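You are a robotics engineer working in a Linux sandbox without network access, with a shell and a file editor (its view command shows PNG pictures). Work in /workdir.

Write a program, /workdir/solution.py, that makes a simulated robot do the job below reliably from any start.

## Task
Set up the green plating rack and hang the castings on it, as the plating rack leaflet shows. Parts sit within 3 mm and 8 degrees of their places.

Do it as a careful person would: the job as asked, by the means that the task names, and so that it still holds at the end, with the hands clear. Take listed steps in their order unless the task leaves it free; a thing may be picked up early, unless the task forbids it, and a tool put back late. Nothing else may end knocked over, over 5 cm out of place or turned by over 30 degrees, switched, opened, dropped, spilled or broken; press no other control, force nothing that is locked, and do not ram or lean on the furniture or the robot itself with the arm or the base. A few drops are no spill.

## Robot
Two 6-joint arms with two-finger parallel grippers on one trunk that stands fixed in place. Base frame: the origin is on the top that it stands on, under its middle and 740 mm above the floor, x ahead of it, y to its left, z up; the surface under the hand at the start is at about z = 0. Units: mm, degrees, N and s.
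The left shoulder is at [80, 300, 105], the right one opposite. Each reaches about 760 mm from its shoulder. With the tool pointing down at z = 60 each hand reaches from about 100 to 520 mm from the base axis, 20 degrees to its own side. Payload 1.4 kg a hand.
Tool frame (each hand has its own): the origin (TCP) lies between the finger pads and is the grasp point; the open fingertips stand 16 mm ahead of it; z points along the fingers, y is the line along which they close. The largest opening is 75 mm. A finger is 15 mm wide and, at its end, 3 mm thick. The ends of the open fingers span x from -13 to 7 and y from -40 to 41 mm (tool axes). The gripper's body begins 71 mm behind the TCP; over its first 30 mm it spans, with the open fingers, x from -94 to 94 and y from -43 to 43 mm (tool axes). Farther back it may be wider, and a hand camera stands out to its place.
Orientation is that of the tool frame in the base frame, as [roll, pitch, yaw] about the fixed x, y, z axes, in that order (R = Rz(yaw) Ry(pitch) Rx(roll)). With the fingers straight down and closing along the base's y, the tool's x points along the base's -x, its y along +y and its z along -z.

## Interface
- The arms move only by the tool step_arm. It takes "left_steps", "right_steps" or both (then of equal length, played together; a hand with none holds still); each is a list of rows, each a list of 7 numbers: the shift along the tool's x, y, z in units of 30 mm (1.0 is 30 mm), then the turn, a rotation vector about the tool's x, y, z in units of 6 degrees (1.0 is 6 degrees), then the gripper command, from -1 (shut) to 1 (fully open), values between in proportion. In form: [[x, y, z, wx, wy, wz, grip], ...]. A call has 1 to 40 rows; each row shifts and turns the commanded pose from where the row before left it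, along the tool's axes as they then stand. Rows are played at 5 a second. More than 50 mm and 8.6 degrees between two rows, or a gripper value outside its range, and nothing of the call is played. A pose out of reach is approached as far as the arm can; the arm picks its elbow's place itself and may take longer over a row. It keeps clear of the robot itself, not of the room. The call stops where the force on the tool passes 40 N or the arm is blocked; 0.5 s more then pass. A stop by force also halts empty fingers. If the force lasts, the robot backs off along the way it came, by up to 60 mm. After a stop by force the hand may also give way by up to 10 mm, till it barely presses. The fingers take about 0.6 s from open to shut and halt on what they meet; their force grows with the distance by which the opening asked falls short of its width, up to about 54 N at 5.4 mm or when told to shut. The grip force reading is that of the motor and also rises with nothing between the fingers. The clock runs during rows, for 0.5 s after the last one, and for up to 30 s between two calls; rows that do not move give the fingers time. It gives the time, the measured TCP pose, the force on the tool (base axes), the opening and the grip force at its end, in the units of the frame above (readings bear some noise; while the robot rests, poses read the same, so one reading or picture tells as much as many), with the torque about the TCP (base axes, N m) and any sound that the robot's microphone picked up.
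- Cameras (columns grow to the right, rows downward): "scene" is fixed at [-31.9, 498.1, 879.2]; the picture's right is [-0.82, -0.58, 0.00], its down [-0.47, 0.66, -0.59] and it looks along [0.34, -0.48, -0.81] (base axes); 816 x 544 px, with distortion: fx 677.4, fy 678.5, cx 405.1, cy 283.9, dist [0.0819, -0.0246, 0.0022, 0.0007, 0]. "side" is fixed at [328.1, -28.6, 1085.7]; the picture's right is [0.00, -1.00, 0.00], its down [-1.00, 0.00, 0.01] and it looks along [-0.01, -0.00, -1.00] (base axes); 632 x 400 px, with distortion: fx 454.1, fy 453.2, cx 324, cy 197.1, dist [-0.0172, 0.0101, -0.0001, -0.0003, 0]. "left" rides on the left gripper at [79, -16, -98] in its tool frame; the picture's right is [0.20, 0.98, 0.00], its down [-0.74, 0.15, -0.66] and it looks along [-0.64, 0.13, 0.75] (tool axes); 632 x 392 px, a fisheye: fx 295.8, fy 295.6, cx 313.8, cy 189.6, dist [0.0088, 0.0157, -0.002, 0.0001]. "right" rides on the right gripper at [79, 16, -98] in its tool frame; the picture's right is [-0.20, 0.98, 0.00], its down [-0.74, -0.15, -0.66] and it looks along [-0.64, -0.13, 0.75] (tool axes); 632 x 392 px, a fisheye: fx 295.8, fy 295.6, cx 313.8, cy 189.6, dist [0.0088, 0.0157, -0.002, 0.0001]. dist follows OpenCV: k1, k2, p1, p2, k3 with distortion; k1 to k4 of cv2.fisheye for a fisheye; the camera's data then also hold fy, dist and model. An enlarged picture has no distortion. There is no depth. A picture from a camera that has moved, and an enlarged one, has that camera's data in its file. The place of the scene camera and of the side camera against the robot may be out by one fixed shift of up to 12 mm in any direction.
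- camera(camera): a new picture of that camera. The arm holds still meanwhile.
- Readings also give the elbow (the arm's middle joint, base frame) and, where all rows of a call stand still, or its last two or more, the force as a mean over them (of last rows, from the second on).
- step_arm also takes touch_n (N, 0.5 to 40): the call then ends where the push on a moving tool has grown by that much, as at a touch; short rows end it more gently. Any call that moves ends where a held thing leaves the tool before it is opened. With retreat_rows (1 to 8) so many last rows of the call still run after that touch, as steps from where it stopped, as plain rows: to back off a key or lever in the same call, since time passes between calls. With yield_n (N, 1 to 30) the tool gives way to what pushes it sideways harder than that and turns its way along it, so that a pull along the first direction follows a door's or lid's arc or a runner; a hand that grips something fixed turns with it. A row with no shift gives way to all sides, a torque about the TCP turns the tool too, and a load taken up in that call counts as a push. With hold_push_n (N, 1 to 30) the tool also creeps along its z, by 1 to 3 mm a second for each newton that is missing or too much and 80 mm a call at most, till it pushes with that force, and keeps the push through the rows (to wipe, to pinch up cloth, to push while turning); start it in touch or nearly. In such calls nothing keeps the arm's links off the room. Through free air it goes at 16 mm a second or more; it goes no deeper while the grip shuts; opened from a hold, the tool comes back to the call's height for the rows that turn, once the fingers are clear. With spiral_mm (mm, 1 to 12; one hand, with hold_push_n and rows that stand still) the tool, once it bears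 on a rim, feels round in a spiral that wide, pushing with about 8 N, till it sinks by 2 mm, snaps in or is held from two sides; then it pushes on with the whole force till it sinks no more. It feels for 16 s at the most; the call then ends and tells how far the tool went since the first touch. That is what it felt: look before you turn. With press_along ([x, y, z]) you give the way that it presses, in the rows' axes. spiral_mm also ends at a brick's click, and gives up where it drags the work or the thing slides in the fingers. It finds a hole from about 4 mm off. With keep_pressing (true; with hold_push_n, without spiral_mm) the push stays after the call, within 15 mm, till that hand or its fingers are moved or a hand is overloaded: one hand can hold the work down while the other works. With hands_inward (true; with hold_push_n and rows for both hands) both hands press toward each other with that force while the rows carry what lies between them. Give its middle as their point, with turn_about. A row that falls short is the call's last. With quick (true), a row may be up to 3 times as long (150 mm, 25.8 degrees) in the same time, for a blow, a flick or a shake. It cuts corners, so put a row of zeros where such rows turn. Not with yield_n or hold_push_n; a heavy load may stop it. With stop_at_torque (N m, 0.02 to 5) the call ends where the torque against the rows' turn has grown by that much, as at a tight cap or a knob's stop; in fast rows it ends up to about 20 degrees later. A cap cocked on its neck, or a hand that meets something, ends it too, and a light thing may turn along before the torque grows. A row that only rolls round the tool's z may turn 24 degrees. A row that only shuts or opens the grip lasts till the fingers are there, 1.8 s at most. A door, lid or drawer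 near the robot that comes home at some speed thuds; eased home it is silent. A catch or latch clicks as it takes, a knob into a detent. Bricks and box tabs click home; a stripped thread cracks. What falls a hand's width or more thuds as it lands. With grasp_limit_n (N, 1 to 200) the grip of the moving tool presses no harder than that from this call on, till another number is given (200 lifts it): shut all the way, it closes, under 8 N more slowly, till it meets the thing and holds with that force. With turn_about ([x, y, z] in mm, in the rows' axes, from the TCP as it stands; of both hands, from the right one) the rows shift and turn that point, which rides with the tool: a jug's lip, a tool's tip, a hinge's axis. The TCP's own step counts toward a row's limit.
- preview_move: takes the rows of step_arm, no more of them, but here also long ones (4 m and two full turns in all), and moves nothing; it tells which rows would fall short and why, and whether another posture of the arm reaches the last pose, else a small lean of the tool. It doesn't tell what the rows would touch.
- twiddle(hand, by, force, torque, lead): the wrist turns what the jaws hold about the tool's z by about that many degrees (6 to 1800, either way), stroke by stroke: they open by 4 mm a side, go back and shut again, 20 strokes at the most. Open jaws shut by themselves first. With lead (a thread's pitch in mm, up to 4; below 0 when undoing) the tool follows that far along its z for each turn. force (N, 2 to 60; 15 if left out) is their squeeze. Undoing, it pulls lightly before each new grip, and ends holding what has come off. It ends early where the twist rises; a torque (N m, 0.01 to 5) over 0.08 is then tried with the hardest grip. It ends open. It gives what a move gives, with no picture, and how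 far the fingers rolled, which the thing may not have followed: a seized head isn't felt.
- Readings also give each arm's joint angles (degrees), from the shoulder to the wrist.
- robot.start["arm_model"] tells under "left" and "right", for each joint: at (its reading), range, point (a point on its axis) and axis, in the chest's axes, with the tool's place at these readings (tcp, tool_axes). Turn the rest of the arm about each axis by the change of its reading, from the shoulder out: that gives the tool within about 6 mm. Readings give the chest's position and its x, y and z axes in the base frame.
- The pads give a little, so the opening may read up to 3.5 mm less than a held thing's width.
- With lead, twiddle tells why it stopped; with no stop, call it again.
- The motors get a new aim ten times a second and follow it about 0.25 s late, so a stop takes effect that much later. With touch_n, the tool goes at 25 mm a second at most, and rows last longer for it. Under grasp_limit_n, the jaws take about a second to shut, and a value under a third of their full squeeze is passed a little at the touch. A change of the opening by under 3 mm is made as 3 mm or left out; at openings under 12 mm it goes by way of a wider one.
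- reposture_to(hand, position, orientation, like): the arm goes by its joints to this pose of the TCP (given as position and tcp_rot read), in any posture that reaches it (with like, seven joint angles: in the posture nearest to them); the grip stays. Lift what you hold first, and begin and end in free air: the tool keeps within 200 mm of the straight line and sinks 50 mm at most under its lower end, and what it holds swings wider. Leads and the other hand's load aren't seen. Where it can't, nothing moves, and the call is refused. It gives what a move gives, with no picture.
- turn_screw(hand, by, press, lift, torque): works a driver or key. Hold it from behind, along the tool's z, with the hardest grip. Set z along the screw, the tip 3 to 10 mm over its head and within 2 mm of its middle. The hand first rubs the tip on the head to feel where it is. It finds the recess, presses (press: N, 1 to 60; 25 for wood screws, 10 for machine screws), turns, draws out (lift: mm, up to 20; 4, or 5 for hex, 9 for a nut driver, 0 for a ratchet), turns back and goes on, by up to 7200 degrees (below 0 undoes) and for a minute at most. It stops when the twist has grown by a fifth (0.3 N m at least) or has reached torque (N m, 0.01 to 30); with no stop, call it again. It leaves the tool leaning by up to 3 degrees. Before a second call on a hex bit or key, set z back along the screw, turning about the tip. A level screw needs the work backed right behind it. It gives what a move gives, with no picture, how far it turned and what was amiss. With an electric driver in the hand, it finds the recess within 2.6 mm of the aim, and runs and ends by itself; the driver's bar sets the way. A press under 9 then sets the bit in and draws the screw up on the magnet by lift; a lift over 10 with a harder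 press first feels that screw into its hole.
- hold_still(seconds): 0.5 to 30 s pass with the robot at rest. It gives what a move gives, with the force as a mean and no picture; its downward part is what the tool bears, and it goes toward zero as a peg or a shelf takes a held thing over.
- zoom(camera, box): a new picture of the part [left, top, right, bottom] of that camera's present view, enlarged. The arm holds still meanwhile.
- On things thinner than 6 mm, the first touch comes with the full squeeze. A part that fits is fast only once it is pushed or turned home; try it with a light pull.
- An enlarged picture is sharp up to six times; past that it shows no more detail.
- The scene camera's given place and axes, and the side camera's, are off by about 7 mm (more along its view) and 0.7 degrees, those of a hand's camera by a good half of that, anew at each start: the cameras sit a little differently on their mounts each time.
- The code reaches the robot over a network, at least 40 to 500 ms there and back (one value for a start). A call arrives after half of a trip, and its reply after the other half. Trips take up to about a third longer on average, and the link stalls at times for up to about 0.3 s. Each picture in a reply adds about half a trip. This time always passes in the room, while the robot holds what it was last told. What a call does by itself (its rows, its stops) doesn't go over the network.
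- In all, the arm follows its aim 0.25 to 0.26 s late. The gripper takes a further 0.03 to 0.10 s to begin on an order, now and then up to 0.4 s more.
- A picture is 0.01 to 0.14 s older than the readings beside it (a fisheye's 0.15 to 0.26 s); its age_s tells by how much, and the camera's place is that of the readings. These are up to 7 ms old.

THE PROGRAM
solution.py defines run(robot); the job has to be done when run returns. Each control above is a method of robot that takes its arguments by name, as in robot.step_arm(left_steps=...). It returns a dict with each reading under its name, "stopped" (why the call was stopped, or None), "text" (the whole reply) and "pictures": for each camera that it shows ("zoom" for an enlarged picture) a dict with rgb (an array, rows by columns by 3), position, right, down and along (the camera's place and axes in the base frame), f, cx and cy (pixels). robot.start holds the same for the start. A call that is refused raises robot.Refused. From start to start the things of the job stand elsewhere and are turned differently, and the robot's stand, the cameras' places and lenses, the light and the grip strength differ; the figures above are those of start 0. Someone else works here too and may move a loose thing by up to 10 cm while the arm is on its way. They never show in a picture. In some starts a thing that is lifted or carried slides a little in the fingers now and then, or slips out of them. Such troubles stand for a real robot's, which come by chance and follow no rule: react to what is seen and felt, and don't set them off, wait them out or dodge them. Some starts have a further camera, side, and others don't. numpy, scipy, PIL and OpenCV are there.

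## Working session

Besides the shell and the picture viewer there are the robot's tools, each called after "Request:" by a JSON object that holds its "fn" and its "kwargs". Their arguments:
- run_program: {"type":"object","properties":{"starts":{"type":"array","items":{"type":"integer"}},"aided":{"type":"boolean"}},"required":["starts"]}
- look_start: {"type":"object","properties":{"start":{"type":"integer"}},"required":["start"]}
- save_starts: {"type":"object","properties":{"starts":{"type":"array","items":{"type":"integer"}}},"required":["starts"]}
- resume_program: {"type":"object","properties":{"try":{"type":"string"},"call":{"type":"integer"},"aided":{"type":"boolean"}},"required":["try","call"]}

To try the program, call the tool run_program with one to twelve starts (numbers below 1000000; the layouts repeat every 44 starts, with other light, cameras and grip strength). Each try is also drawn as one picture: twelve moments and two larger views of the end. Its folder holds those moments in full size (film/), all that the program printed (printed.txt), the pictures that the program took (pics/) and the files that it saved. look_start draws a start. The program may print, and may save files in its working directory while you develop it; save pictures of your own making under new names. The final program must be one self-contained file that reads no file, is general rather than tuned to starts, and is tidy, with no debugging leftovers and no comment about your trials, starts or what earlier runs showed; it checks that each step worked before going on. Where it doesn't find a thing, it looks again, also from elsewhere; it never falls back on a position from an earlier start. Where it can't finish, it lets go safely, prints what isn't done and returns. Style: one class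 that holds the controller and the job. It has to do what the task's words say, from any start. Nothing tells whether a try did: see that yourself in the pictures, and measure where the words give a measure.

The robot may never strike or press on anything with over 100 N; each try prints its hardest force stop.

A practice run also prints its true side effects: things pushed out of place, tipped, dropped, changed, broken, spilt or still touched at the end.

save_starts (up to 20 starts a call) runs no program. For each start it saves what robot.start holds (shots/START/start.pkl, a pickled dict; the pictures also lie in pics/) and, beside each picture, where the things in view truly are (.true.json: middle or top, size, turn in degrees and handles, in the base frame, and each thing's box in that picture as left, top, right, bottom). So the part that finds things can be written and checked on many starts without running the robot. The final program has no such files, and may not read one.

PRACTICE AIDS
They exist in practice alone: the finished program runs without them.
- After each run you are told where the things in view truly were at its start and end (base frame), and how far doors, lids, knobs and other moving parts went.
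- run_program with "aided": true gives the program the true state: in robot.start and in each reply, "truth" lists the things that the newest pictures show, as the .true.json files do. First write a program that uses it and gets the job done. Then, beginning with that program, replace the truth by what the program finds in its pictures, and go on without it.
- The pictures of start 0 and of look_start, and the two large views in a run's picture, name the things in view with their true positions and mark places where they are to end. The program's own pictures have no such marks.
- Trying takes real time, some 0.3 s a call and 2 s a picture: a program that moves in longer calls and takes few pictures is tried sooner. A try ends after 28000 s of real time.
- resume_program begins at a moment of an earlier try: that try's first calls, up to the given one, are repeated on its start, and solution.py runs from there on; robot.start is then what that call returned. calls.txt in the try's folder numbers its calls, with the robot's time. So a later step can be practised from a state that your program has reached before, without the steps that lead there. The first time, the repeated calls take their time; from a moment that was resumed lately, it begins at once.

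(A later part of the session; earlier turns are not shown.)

```bash
cd /workdir && cat > b2.py <<'E'
import pickle,glob,sys,cv2,numpy as np
run,s=sys.argv[1].split('.');O=[o for f in sorted(glob.glob(f'runs/{int(run):03d}_start{s}/obs*.pkl')) for o in pickle.load(open(f,'rb'))];ims=[]
for c in sys.argv[2:]:
    o=min(O,key=lambda o:abs(o['call']-int(c)));im=cv2.imdecode(o['jpg'],1)[...,::-1]
    z=380/max(im.shape[:2]);im=cv2.resize((255*(im/255.)**.7).astype(np.uint8),None,fx=z,fy=z,interpolation=cv2.INTER_AREA);k=np.zeros((380,380,3),np.uint8);k[:im.shape[0],:im.shape[1]]=im[:380,:380];cv2.putText(k,f"{o['call']} {o['name']}",(2,14),0,.6,(0,255,255));ims.append(k)
while len(ims)%4: ims.append(0*ims[0])
cv2.imwrite('m.png',np.vstack([np.hstack(ims[i:i+4]) for i in range(0,len(ims),4)]))
E
python3 b2.py 68.12 117 118 130 131 623 624 627 628; ./w.sh 68.12 621 627 | cut -c1-150 | grep -v fit; sed -n 620,628p runs/068_start12/calls.txt; ls runs/068_start12/pics | sed -n '1,3p'; ls runs/068_start12/pics | wc -l
```

```text
[621] grip 28.0 28.4 TRUE [-.1 -1 -.1 0 .]
[622] inspect left bar
[624] MISS bar [.1 -.7 .] [.7 .2] yaw -0 TRUE [-.1 -1 -.1 0 .]
[624] review
[624] travel left
[625] travel right
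620 1223.9 s zoom
621 1225.5 s step_arm
622 1228.2 s step_arm
623 1228.5 s zoom
624 1228.9 s zoom
625 1237.4 s step_arm
626 1244.7 s step_arm
627 1245.0 s zoom
628 1245.4 s zoom
000_left.json
000_left.png
000_right.json
634
```

View /workdir/m.png

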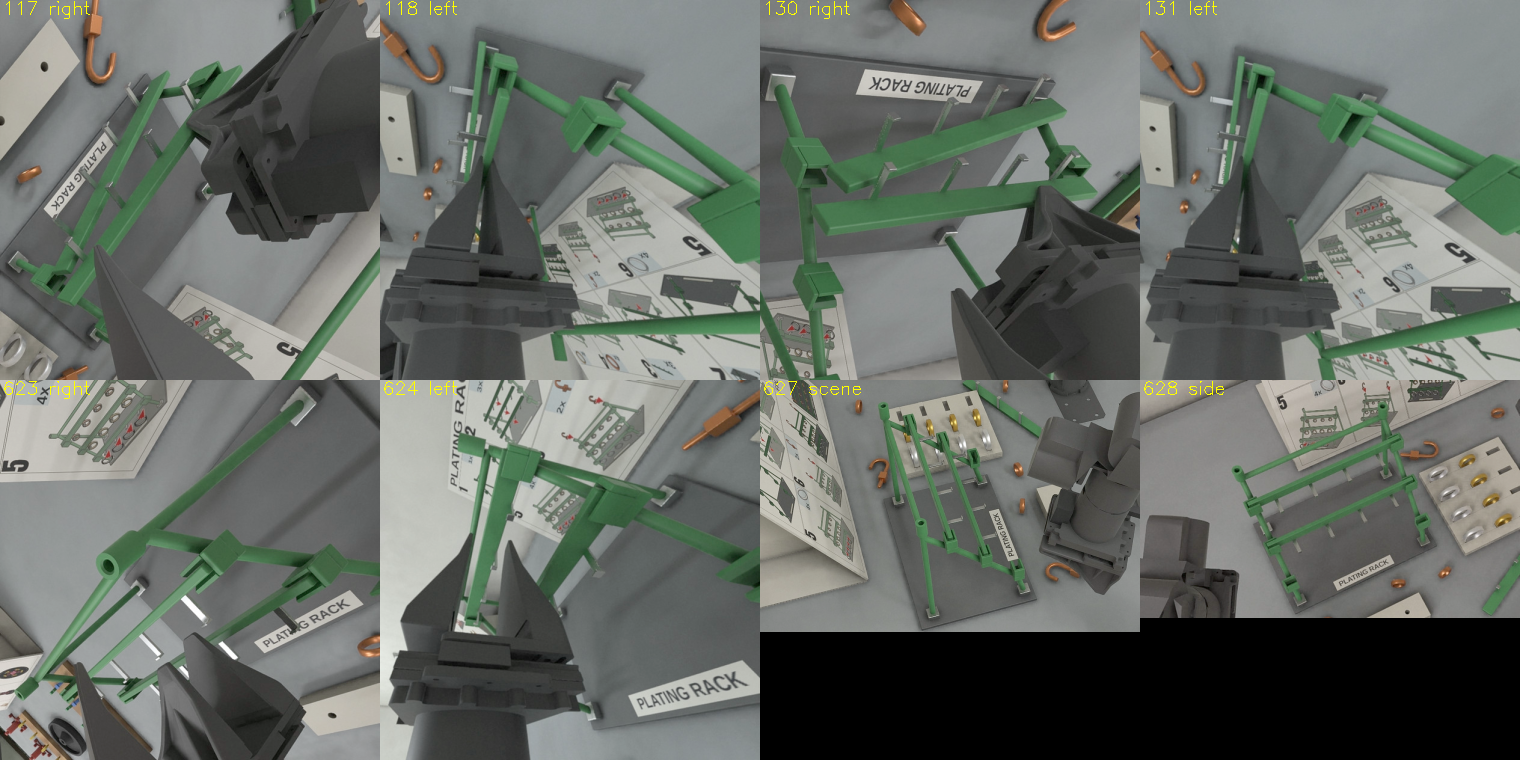

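```bash
cd /workdir && cat ed.py; cat dv.py; sed -n 1,60p src/p0.py
```

```text
import glob
def rep(a,b,n=1):
    hit=[f for f in glob.glob('/workdir/src/*') if a in open(f).read()]
    assert len(hit)==1,(len(hit),a[:70]);s=open(hit[0]).read();assert n==0 or s.count(a)==n,(s.count(a),a[:70]);open(hit[0],'w').write(s.replace(a,b))
def span(a,z,b):
    hit=[f for f in glob.glob('/workdir/src/p*') if a in open(f).read()];assert len(hit)==1,(len(hit),a[:70])
    s=open(hit[0]).read();assert s.count(a)==1,a;i=s.index(a);j=s.index(z,i+1) if z else len(s);open(hit[0],'w').write(s[:i]+b+s[j:])
import pickle,json,glob,time,sys
_src=''.join(open(f).read() for f in sorted(glob.glob('/workdir/src/p*.py')));open('/tmp/all.py','w').write(_src);exec(compile(_src,'/tmp/all.py','exec'))
np.set_printoptions(suppress=True,linewidth=200,precision=2)
def mkview(p,C=None,k=1):
    if C is None:
        R=np.array([p['right'],p['down'],p['along']]).T;u,_,v=np.linalg.svd(R);C=frame(*p['position']);C[:3,:3]=u@v
    rgb=p['rgb'] if k==1 else cv2.resize(p['rgb'],None,fx=k,fy=k,interpolation=cv2.INTER_AREA)
    return Bag(rgb=rgb,f=p['f']*k,centre=(np.array([p['cx'],p['cy']])+.5)*k-.5,pose=C,cache={},hidden=np.zeros(rgb.shape[:2],np.uint8))
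def over(v,items,size=420,crop=True,hidden=None,txt=''):
    hd=v.hidden if hidden is None else hidden
    U=[outline(v,s,T,hd)[1] for s,T in items];h,w=v.rgb.shape[:2];lo=np.zeros(2);n=max(h,w)
    if crop and items:
        a=np.clip(project(v,apply(items[0][1],items[0][0].hulls.reshape(-1,3))),0,[w,h]);n=min(n,np.ptp(a,axis=0).max()*1.35+16);lo=(a.min(0)+a.max(0)-n)/2
    z=size/n;g=(255*(v.rgb[...,::-1]/255.)**.7).astype(np.uint8);g[...,0][hd>0]=g[...,0][hd>0]*.7+60
    im=cv2.warpAffine(g,np.array([[z,0,-z*lo[0]],[0,z,-z*lo[1]]]),(size,size if crop and items else int(h*z)),flags=cv2.INTER_CUBIC)
    for u in U:
        for x in u: cv2.circle(im,tuple(((x-lo)*z*8).round().astype(int)),6,(255,0,255),-1,16,3)
    cv2.putText(im,txt,(2,12),0,.42,(0,255,255));return im
def tile(ims,n):
    h=max(i.shape[0] for i in ims);w=max(i.shape[1] for i in ims);M=np.zeros((h*((len(ims)+n-1)//n),w*n,3),np.uint8)
    for k,i in enumerate(ims): M[k//n*h:k//n*h+i.shape[0],k%n*w:k%n*w+i.shape[1]]=i
    return M
def show(ims,n=4): cv2.imwrite('/workdir/m.png',tile(ims,n))
def rpyT(p,r): T=frame(*p);T[:3,:3]=Rotation.from_euler('xyz',r,degrees=True).as_matrix();return T
def undist(p,f=None,size=None,c=None):
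    K=np.array([[p['f'],0,p['cx']],[0,p['fy'],p['cy']],[0,0,1]]);f=f or p['f'];size=size or p['rgb'].shape[1::-1];c=c or (p['cx'],p['cy'])
    N=np.array([[f,0,c[0]],[0,f,c[1]],[0,0,1.]]);D=np.array(p['dist'],float)
    m=(cv2.fisheye if len(D)==4 else cv2).initUndistortRectifyMap(K,D,np.eye(3),N,size,cv2.CV_32FC1)
    return dict(p,rgb=cv2.remap(p['rgb'],*m,cv2.INTER_CUBIC),f=f,cx=c[0],cy=c[1])
def bundle(build,P,sig,obs,iters=4,reach=4):
    """obs: Bag(v,T,T0,cov); shape parameters refined by comparing outlines"""
    from scipy.spatial import cKDTree
    P=np.array(P,float);P0=P.copy()
    for it in range(iters):
        S=build(P);Ss=[build(P+.3*e) for e in np.eye(len(P))];H=np.diag(1/np.square(sig));g=H@(P0-P);sc=[]
        for o in obs:
            r=fit(o.v,S,o.T0,o.cov,o.v.hidden,start=o.T,reaches=(7,5,4,3));o.T=r.pose;sc.append(r.score)
            X,u,m=outline(o.v,S,o.T,o.v.hidden);d,ok=nearest_edges(o.v,S.colour,u,m,reach);X,u,m,d=X[ok],u[ok],m[ok],d[ok]
            A=[]
            for s in Ss:
                _,u2,m2=outline(o.v,s,o.T,o.v.hidden);k=cKDTree(np.c_[u2,5*m2]).query(np.c_[u,5*m])[1];A.append(np.clip(((u2[k]-u)*m2[k]).sum(1),-3,3)/.3)
            A=np.array(A).T;B=sensitivity(o.v,o.T,X,m);w=1/(1+(d/1.5)**2)/2;Pi=inv(o.cov)
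            Hb=inv(B.T@(B*w[:,None])+Pi);C=A.T@(B*w[:,None]);H+=A.T@(A*w[:,None])-C@Hb@C.T;g+=A.T@(w*d)-C@Hb@(B.T@(w*d)-Pi@twist(inv(o.T0)@o.T))
        P+=np.linalg.solve(H,g)*.8;print(it,round(np.mean(sc),3),P)
    return P
"""Sets up the plating rack: three bars, twelve castings and two hooks.

Every thing is found by fitting the outline of its shape to enlarged pictures.  The rack's frame doubles as the
gauge by which the arms and the cameras are calibrated.  Lengths are in mm, angles in degrees, poses are 4 x 4.
"""
import functools
import itertools
from types import SimpleNamespace as Bag

import cv2
import numpy as np
from numpy.linalg import inv, norm
from scipy import ndimage
from scipy.sparse.csgraph import dijkstra
from scipy.spatial import ConvexHull
from scipy.spatial.distance import cdist
from scipy.spatial.transform import Rotation

# ---------------------------------------------------------------- poses and kinematics

UP = np.array([0., 0., 1.])
JOINTS = [((60, 300, 104.9), 2), ((20, 0, 0), 1), ((0, 0, 264), 1), ((-60, 0, 245), 1), ((0, 0, 74), 0),
          ((0, 0, 0), 2)]  # each joint's offset from the one before, and its axis
TCP = np.array([44, 0, 166.27])
LOWEST = np.array([-148., -88, 25, -88, -84, -118])
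HIGHEST = np.array([148., 118, 175, 88, 84, 118])


def unit(v):
    v = np.asarray(v, float)
    return v / (norm(v, axis=-1, keepdims=True) + 1e-12)


def frame(x=0., y=0., z=0., rx=0., ry=0., rz=0.):
    """The pose with this position and rotation vector."""
    pose = np.eye(4)
    pose[:3, :3] = cv2.Rodrigues(np.radians([rx, ry, rz]))[0]
    pose[:3, 3] = x, y, z
    return pose


def twist(pose):
    """The six numbers from which frame() makes this pose."""
    return np.r_[pose[:3, 3], np.degrees(cv2.Rodrigues(pose[:3, :3].copy())[0].ravel())]


def apply(pose, points):
    return np.asarray(points, float) @ pose[:3, :3].T + pose[:3, 3]


def heading(pose):
    return np.degrees(np.arctan2(pose[1, 0], pose[0, 0]))


def carrier(about):
    """Takes a small motion from the frame `about` into the frame in which that is given."""
    carry = np.kron(np.eye(2), about[:3, :3])
    carry[:3, 3:] = np.radians(np.cross(about[:3, 3], about[:3, :3].T).T)
    return carry
```

```bash
cd /workdir && cp old/final_066.py solution.py && wc -l solution.py src/p*.py && diff -r src old/src_066 | head; ls; cat mk.sh
```

```text
  2436 solution.py
   125 src/p0.py
   188 src/p1.py
   349 src/p2.py
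   529 src/p3.py
   504 src/p4.py
   741 src/p5.py
  4872 total
diff -r src/dbg.txt old/src_066/dbg.txt
90c90
<         st={k:v for k,v in vars(s).items() if k not in('robot','lenses','drive')}
---
>         st={k:v for k,v in vars(s).items() if k not in('robot','lenses')}
__pycache__
a1.py
a10.py
a100.py
a101.py
a102.py
a103.py
a104.py
a105.py
a106.py
a11.py
a12.py
a13.py
a14.py
a15.py
a16.py
a17.py
a18.py
a19.py
a2.py
a20.py
a21.py
a22.py
a23.py
a24.py
a25.py
a26.py
a27.py
a28.py
a29.py
a3.py
a30.py
a31.py
a32.py
a33.py
a34.py
a35.py
a36.py
a37.py
a38.py
a39.py
a4.py
a40.py
a41.py
a42.py
a43.py
a44.py
a45.py
a46.py
a47.py
a48.py
a49.py
a5.py
a50.py
a51.py
a52.py
a53.py
a54.py
a6.py
a7.py
a8.py
a9.py
a99.py
a99b.py
a99c.py
b1.py
b2.py
ba3.py
ba_rack.py
base1.py
chk.py
ck.py
dr.sh
dv.py
e1.py
e2.py
ed.py
fake.py
fing.pkl
fk.sh
hk.py
lg.sh
m.png
m1.png
m2.png
m3.png
mk.sh
mont.py
old
pics
probe1.py
pz.py
rack_ba2.pkl
runs
rv.pkl
rv.py
shots
sm.sh
solution.py
src
start0
t.py
t2.py
t3.py
t4.py
t5.py
t6.py
t7.py
t8.py
t9.py
tg.py
tg2.py
tg3.py
tg4.py
tr.py
util.py
v.py
vis0.py
w.sh
wrap.py
x.py
x2.py
#!/bin/bash
# mk.sh [test file] : dev build;  mk.sh final : clean build
cd /workdir
if [ "$1" = final ]; then cat src/p*.py > solution.py; else cat src/p*.py src/over.txt src/dbg.txt ${1:-t.py} > solution.py; fi
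python3 -m py_compile solution.py && wc -l solution.py
```

```bash
cd /workdir && cat src/p0.py src/p1.py
```

```text
"""Sets up the plating rack: three bars, twelve castings and two hooks.

Every thing is found by fitting the outline of its shape to enlarged pictures.  The rack's frame doubles as the
gauge by which the arms and the cameras are calibrated.  Lengths are in mm, angles in degrees, poses are 4 x 4.
"""
import functools
import itertools
from types import SimpleNamespace as Bag

import cv2
import numpy as np
from numpy.linalg import inv, norm
from scipy import ndimage
from scipy.sparse.csgraph import dijkstra
from scipy.spatial import ConvexHull
from scipy.spatial.distance import cdist
from scipy.spatial.transform import Rotation

# ---------------------------------------------------------------- poses and kinematics

UP = np.array([0., 0., 1.])
JOINTS = [((60, 300, 104.9), 2), ((20, 0, 0), 1), ((0, 0, 264), 1), ((-60, 0, 245), 1), ((0, 0, 74), 0),
          ((0, 0, 0), 2)]  # each joint's offset from the one before, and its axis
TCP = np.array([44, 0, 166.27])
LOWEST = np.array([-148., -88, 25, -88, -84, -118])
HIGHEST = np.array([148., 118, 175, 88, 84, 118])


def unit(v):
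    v = np.asarray(v, float)
    return v / (norm(v, axis=-1, keepdims=True) + 1e-12)


def frame(x=0., y=0., z=0., rx=0., ry=0., rz=0.):
    """The pose with this position and rotation vector."""
    pose = np.eye(4)
    pose[:3, :3] = cv2.Rodrigues(np.radians([rx, ry, rz]))[0]
    pose[:3, 3] = x, y, z
    return pose


def twist(pose):
    """The six numbers from which frame() makes this pose."""
    return np.r_[pose[:3, 3], np.degrees(cv2.Rodrigues(pose[:3, :3].copy())[0].ravel())]


def apply(pose, points):
    return np.asarray(points, float) @ pose[:3, :3].T + pose[:3, 3]


def heading(pose):
    return np.degrees(np.arctan2(pose[1, 0], pose[0, 0]))


def carrier(about):
    """Takes a small motion from the frame `about` into the frame in which that is given."""
    carry = np.kron(np.eye(2), about[:3, :3])
    carry[:3, 3:] = np.radians(np.cross(about[:3, 3], about[:3, :3].T).T)
    return carry


def spread(sigmas, about=np.eye(4)):
    """The covariance of a small motion whose six parts are independent in the frame `about`."""
    return carrier(about) @ np.diag(np.square(sigmas)) @ carrier(about).T


def chain(side, q):
    """The frames of the six joints and of the tool."""
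    pose, frames = np.eye(4), []
    for (offset, axis), angle in zip(JOINTS, np.radians(q)):
        step, a, b = np.eye(4), (axis + 1) % 3, (axis + 2) % 3
        step[a, a] = step[b, b] = np.cos(angle)
        step[b, a], step[a, b] = np.sin(angle), -np.sin(angle)
        step[:3, 3] = offset[0], side * offset[1], offset[2]
        pose = pose @ step
        frames.append(pose)
    tool = pose.copy()
    tool[:3, 3] = apply(pose, TCP)
    return np.array(frames + [tool])


def joint_axes(frames):
    return np.array([pose[:3, axis] for pose, (_, axis) in zip(frames, JOINTS)])


def jacobian(frames, point):
    """Shift of `point` and turn of the tool, in base axes, for a degree of each joint."""
    axes = joint_axes(frames)
    return np.vstack([np.radians(np.cross(axes, point - frames[:6, :3, 3])).T, axes.T])


def gravity(frames):
    """The rough torque (N m) that the arm's own weight puts on each joint."""
    at = frames[:6, :3, 3]
    masses = np.array([0, 1.4, 1., .8, 0, .8])
    centres = np.vstack([(at[:5] + at[1:]) / 2, apply(frames[5], [3, 0, 70])])
    levers = np.einsum('jk,jkc->jc', np.triu(np.tile(masses, (6, 1))), centres[None] - at[:, None])
    return 9.81e-3 * (np.cross(UP, levers) * joint_axes(frames)).sum(1)


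def angles_for(side, pose):
    """The joint angles for one tool pose or a stack of them; NaN where it is out of reach."""
    axes = pose[..., :3, :3]
    wrist = pose[..., :3, 3] - axes @ TCP - np.multiply(JOINTS[0][0], [1, side, 1])
    swing = np.arctan2(wrist[..., 1], wrist[..., 0])
    cos, sin = np.cos(swing)[..., None], np.sin(swing)[..., None]
    out, across = cos * axes[..., 0, :] + sin * axes[..., 1, :], cos * axes[..., 1, :] - sin * axes[..., 0, :]
    pitch = np.arctan2(out[..., 2], axes[..., 2, 2]) % (2 * np.pi)
    reach = np.hypot(wrist[..., 0], wrist[..., 1]) - 20 - 74 * np.sin(pitch)
    height = wrist[..., 2] - 74 * np.cos(pitch)
    upper, fore = 264, np.hypot(60, 245)
    bend = (reach ** 2 + height ** 2 - upper ** 2 - fore ** 2) / (2 * upper * fore)
    bend = np.arccos(np.where(abs(bend) <= 1, bend, np.nan))
    shoulder = np.arctan2(reach, height) - np.arctan2(fore * np.sin(bend), upper + fore * np.cos(bend))
    elbow = bend + np.arctan2(60, 245)
    return np.degrees(np.stack([swing, shoulder, elbow, pitch - shoulder - elbow,
                                -np.arcsin(np.clip(across[..., 2], -1, 1)),
                                np.arctan2(across[..., 0], across[..., 1])], -1))


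def leeway(q):
    """How many degrees are left to the nearest joint limit, or until the wrist nears the first joint's axis."""
    wrist = 20 + np.sin(np.radians(np.cumsum(q[..., 1:4], -1) - [0, 14, 0])) @ [264, 252, 74]
    return np.nan_to_num(np.minimum(np.minimum(q - LOWEST, HIGHEST - q).min(-1), (wrist - 50) / 5), nan=-99.)


# ---------------------------------------------------------------- shapes
# A shape has edges (rows of point, tangent, two limits for the outward normal, radius), convex hulls that
# paint it into a picture, and rounded boxes (pose, half sizes and radius) for keeping clear of it.

CORNERS = np.array(list(itertools.product((-1., 1.), repeat=3)))


def edge_rows(points, tangent, limit_a=0., limit_b=0., radius=0.):
    rows = np.zeros((len(points), 13))
    rows[:, :3], rows[:, 3:6], rows[:, 6:9], rows[:, 9:12], rows[:, 12] = points, tangent, limit_a, limit_b, radius
    return rows


def dotted(a, b, spacing):
    count = max(1, round(norm(b - a) / spacing))
    return a + (b - a) * ((np.arange(count) + .5) / count)[:, None]


def convex(points, spacing=3., radius=0.):
    points = np.array(points, float)
    hull, edges = ConvexHull(points), []
    for i, neighbours in enumerate(hull.neighbors):
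        for j in neighbours[neighbours > i]:
            m, n = hull.equations[[i, j], :3]
            if m @ n < .9999:
                a, b = points[np.intersect1d(hull.simplices[i], hull.simplices[j])]
                edges.append(edge_rows(dotted(a, b, spacing), unit(b - a), m - n * (m @ n), n - m * (m @ n), radius))
    return Bag(edges=np.vstack(edges), hulls=[points], boxes=[])


def brick(corner_a, corner_b, spacing=3., radius=.5):
    middle, half = np.add(corner_a, corner_b) / 2, abs(np.subtract(corner_a, corner_b)) / 2 - radius
    return Bag(edges=convex(middle + CORNERS * half, spacing, radius).edges,
               hulls=[middle + CORNERS * (half + .7 * radius)], boxes=[(frame(*middle), [*half, radius])])


def rod(a, b, radius, spacing=4., ends=False):
    a, b = np.array(a, float), np.array(b, float)
    pose, along = frame(*(a + b) / 2), unit(b - a)
    first = unit(np.cross(along, np.eye(3)[np.argmin(abs(along))]))
    pose[:3, :3] = np.array([first, np.cross(along, first), along]).T
    angles = np.arange(16)[:, None] * np.pi / 8
    spokes = np.cos(angles) * pose[:3, 0] + np.sin(angles) * pose[:3, 1]
    edges = [edge_rows(dotted(a, b, spacing), along, radius=radius)]
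    if ends:
        edges += [edge_rows(end + radius * spokes, np.cross(along, spokes), way, spokes)
                  for end, way in ((a, -along), (b, along))]
    size = [radius / 4, radius / 4, max(0, norm(b - a) / 2 - .75 * radius), .75 * radius]
    return Bag(edges=np.vstack(edges), hulls=[np.vstack([a + radius * spokes, b + radius * spokes])],
               boxes=[(pose, size if ends else [0, 0, norm(b - a) / 2, radius])])


def union(pieces, colour, coloured_from=-np.inf, sheen=0.):
    """A shape that is bare up to x = coloured_from; its tall faces look grey at angles with a sine below `sheen`."""
    boxes = [box for piece in pieces for box in piece.boxes]
    hulls = np.array([np.resize(hull, (32, 3)) for piece in pieces for hull in piece.hulls])
    low, high = hulls.min((0, 1)), hulls.max((0, 1))
    edges = np.vstack([piece.edges for piece in pieces])
    sparse = np.unique((edges[:, :3] / 6).round(), axis=0, return_index=True)[1]
    return Bag(edges=edges, hulls=hulls, colour=colour, coloured_from=coloured_from, sheen=sheen,
               middle=(low + high) / 2, half=(high - low) / 2, balls=edges[sparse][:, [0, 1, 2, 12]],
               box_poses=np.array([inv(pose) for pose, _ in boxes]), box_sizes=np.array([size for _, size in boxes]))


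# The rack's frame has its origin under the middle of its plate, x to the back and y to the left.
POCKETS = [(-59.9, 77.06), (-14.9, 127.06), (30.1, 177.06)]  # x and top, from the low bar to the top bar
POCKET_DEPTH = 15.
PLATE = np.array([85., 125., 4.])  # half its length and width, and its thickness
POST_X, POST_Y, POST_TOP = 64., 108., 215.
PRONGS = (-78., -26., 26., 78.)
RADIUS = {'ring': 11.7, 'medium hoop': 15., 'large hoop': 18.}
WALL = 2.3


def rack_shape():
    pieces = [rod([63.9, -POST_Y, 190.3], [63.9, POST_Y, 190.3], 3.7)]
    rail_tops = [(x + 5.8, top - 19) for x, top in POCKETS[1:]] + [(67.2, 187.3)]
    for side in (-1, 1):
        y = side * POST_Y
        pieces += [rod([POST_X, y, 12], [POST_X, y, 193], 3.77), rod([-69.2, y, 12], [-58.4, y, 58], 3.77),
                   rod([POST_X, y, 193.3], [POST_X, y, POST_TOP], 6.76, 2, ends=True)]
        for (x, top), (rail_x, rail_z) in zip(POCKETS, rail_tops):
            pieces += [brick([x - 7.46, side * 100.1, top - 22.7], [x + 7.46, side * 119.8, top]),
                       rod([x + 6.3, y, top - 19], [rail_x, y, rail_z], 3.77)]
        for x in (-70, POST_X):
            pieces[0].boxes += brick([x - 8, y - 8, 0], [x + 8, y + 8, 10]).boxes
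    pieces[0].boxes += brick(PLATE * [-1, -1, -2], PLATE).boxes
    return union(pieces, 'green')


def bar_shape(with_body, with_prongs):
    """Origin in its middle, y along it, prongs toward -x; with the edges of its green body, its bare prongs or both."""
    body = [brick([-3, -115.5, -9], [3, 115.5, 9], 2, .9)]
    prongs = [brick([-25, y - 2.5, -9], [end, y + 2.5, top], 1.5, .2)
              for y in PRONGS for end, top in ((-3, -7), (-23.4, -3.5))]
    for piece in body * (not with_body) + prongs * (not with_prongs):
        piece.edges = piece.edges[:0]
    shape = union(body + prongs, 'green', -3.1, .27 * with_prongs)
    shape.balls = np.vstack([shape.balls, [[x, y, -6.5, 2.5] for x in (-22.5, -13) for y in PRONGS]])
    return shape


def casting_shape(radius, colour):
    """Origin in the middle, axis along x.  The more its rim mirrors the room, the smaller it looks."""
    scale = {'copper': 1.006, 'gold': 1.002, 'silver': .995}[colour]
    section = [(way * x, scale * (radius - depth)) for way in (-1, 1)
               for x, depth in ((3.3, WALL), (3.55, 1.4), (3.15, .35), (1.1, 0))]
    angles = np.linspace(0, 2 * np.pi, 25)
    pieces = [convex([[x, r * np.cos(a), r * np.sin(a)] for x, r in section for a in pair], 1.6)
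              for pair in zip(angles, angles[1:])]
    pieces[0].boxes = [(frame(rx=angle), [2.5, radius - 1, .4 * radius - 1, 1]) for angle in (0, 45, 90, 135)]
    return union(pieces, colour)


def hook_shape():
    """Origin in the middle of the collar, stem toward -z, curl toward +x."""
    curl = [[13 - 13 * np.cos(a), 0, 26 + 13 * np.sin(a)] for a in np.linspace(0, np.pi, 9)]
    wire = [[0, 0, 6.9]] + curl
    pieces = [brick([-5.9, -5.9, -6.9], [5.9, 5.9, 6.9], 1.5), rod([0, 0, -23.8], [0, 0, -6.9], 2.9, 1.5, ends=True),
              rod(curl[-1], [26, 0, 16], 2.75, 1.5, ends=True)]
    return union(pieces + [rod(a, b, 2.75, 1.5) for a, b in zip(wire, wire[1:])], 'copper')


SHAPES = {'frame': rack_shape(), 'bar': bar_shape(True, False), 'prongs': bar_shape(False, True), 'hook': hook_shape(),
          'ring': casting_shape(RADIUS['ring'], 'copper'),
          'medium hoop': casting_shape(RADIUS['medium hoop'], 'gold'),
          'large hoop': casting_shape(RADIUS['large hoop'], 'silver'),
          'tray': union([brick([-80, -76, 0], [80, 76, 12])], 'pale'),
          'block': union([brick([-60, -20, 0], [60, 20, 20])], 'pale')}
CLOSE_UPS = {**SHAPES, 'bar': bar_shape(True, True)}

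# A finger's cross-sections in the tool frame, less their rounding: z, from x, to x, inner and outer face.
FINGER = np.array([[15.3, -2.9, 5.8, .76, 2.3], [6, -11.8, 6.3, .65, 3.8], [-8, -22.6, 6.2, .8, 6],
                   [-22, -34.8, 7, 1.6, 10.1], [-36, -50.2, 6.8, 3.2, 16.4], [-52, -94, 7.3, 3.2, 26],
                   [-66, -94, 7.3, 3.2, 27]])
FINGER_ROUNDING = .7


@functools.lru_cache
def hand_shape(opening):
    """The hand as its own camera sees it, with the edges of the fingers' ends."""
    pieces = [convex([[x, way * (opening / 2 + y), cut[0]] for cut in pair for x in cut[1:3] for y in cut[3:]],
                     1.5, FINGER_ROUNDING) for way in (-1, 1) for pair in zip(FINGER, FINGER[1:])]
    shape = union(pieces + [brick([-94, -66, -88], [9, 66, -58])], 'dark')
    shape.edges = shape.edges[shape.edges[:, 2] > -33]
    return shape


@functools.lru_cache
def hand_balls(side, opening):
    """Balls (x, y, z, radius) that cover the hand, with a margin that grows away from the fingertips."""
    balls = []
    for z in (15.3, 11.5, 7, 1, -6, -15, -25, -36, -44, -52, -64):
        low, high, inner, outer = (np.interp(-z, -FINGER[:, 0], FINGER[:, k]) for k in range(1, 5))
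        margin = FINGER_ROUNDING + .08 * (16 - z)
        balls += [[x, way * (opening / 2 + y), z, margin] for way in (-1, 1) for y in (inner, outer)
                  for x in np.linspace(low, high, 2 + int((high - low) / (7 + 2 * margin)))]
    balls += [[x, y, -74, 20] for x in np.linspace(-83, -4, 5) for y in np.linspace(-32, 32, 4)]
    balls += [[-44, 0, z, 42] for z in (-105, -135, -166)]
    balls += [[-15 + 103 * k, -18 * side * k, -120 + 12 * k, 16] for k in np.linspace(0, .8, 6)]
    return np.array(balls + [[88, -18 * side, -108, 24]])


def link_balls(frames):
    """Balls that cover an arm from its foot to its wrist, and the motor that stands out there."""
    at = frames[:, :3, 3]
    spine = [at[0] * [1, 1, .4], at[1], at[2], apply(frames[2], [-60, 0, 50]), at[3], at[4]]
    return np.array([[*(a + (b - a) * k), 50] for a, b in zip(spine, spine[1:])
                     for k in np.linspace(0, 1, 2 + int(norm(b - a) / 45))]
                    + [[*apply(frames[4], [-out, 0, 0]), 43] for out in (42, 68)])


def box_distance(points, half):
    outside = abs(points) - half
    return norm(np.maximum(outside, 0), axis=-1) + np.minimum(outside.max(-1), 0)


def gap_to(shape, pose, balls, enough):
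    """The least distance from the balls to a shape, or `enough` where it is more."""
    points = (balls[:, :3] - pose[:3, 3]) @ pose[:3, :3]
    near = box_distance(points - shape.middle, shape.half) - balls[:, 3] < enough + shape.half.max() / 5
    if not near.any():
        return enough
    local = points[near] @ shape.box_poses[:, :3, :3].transpose(0, 2, 1) + shape.box_poses[:, None, :3, 3]
    sizes = shape.box_sizes[:, None]
    return min(enough, (box_distance(local, sizes[..., :3]) - sizes[..., 3] - balls[near, 3]).min())
```

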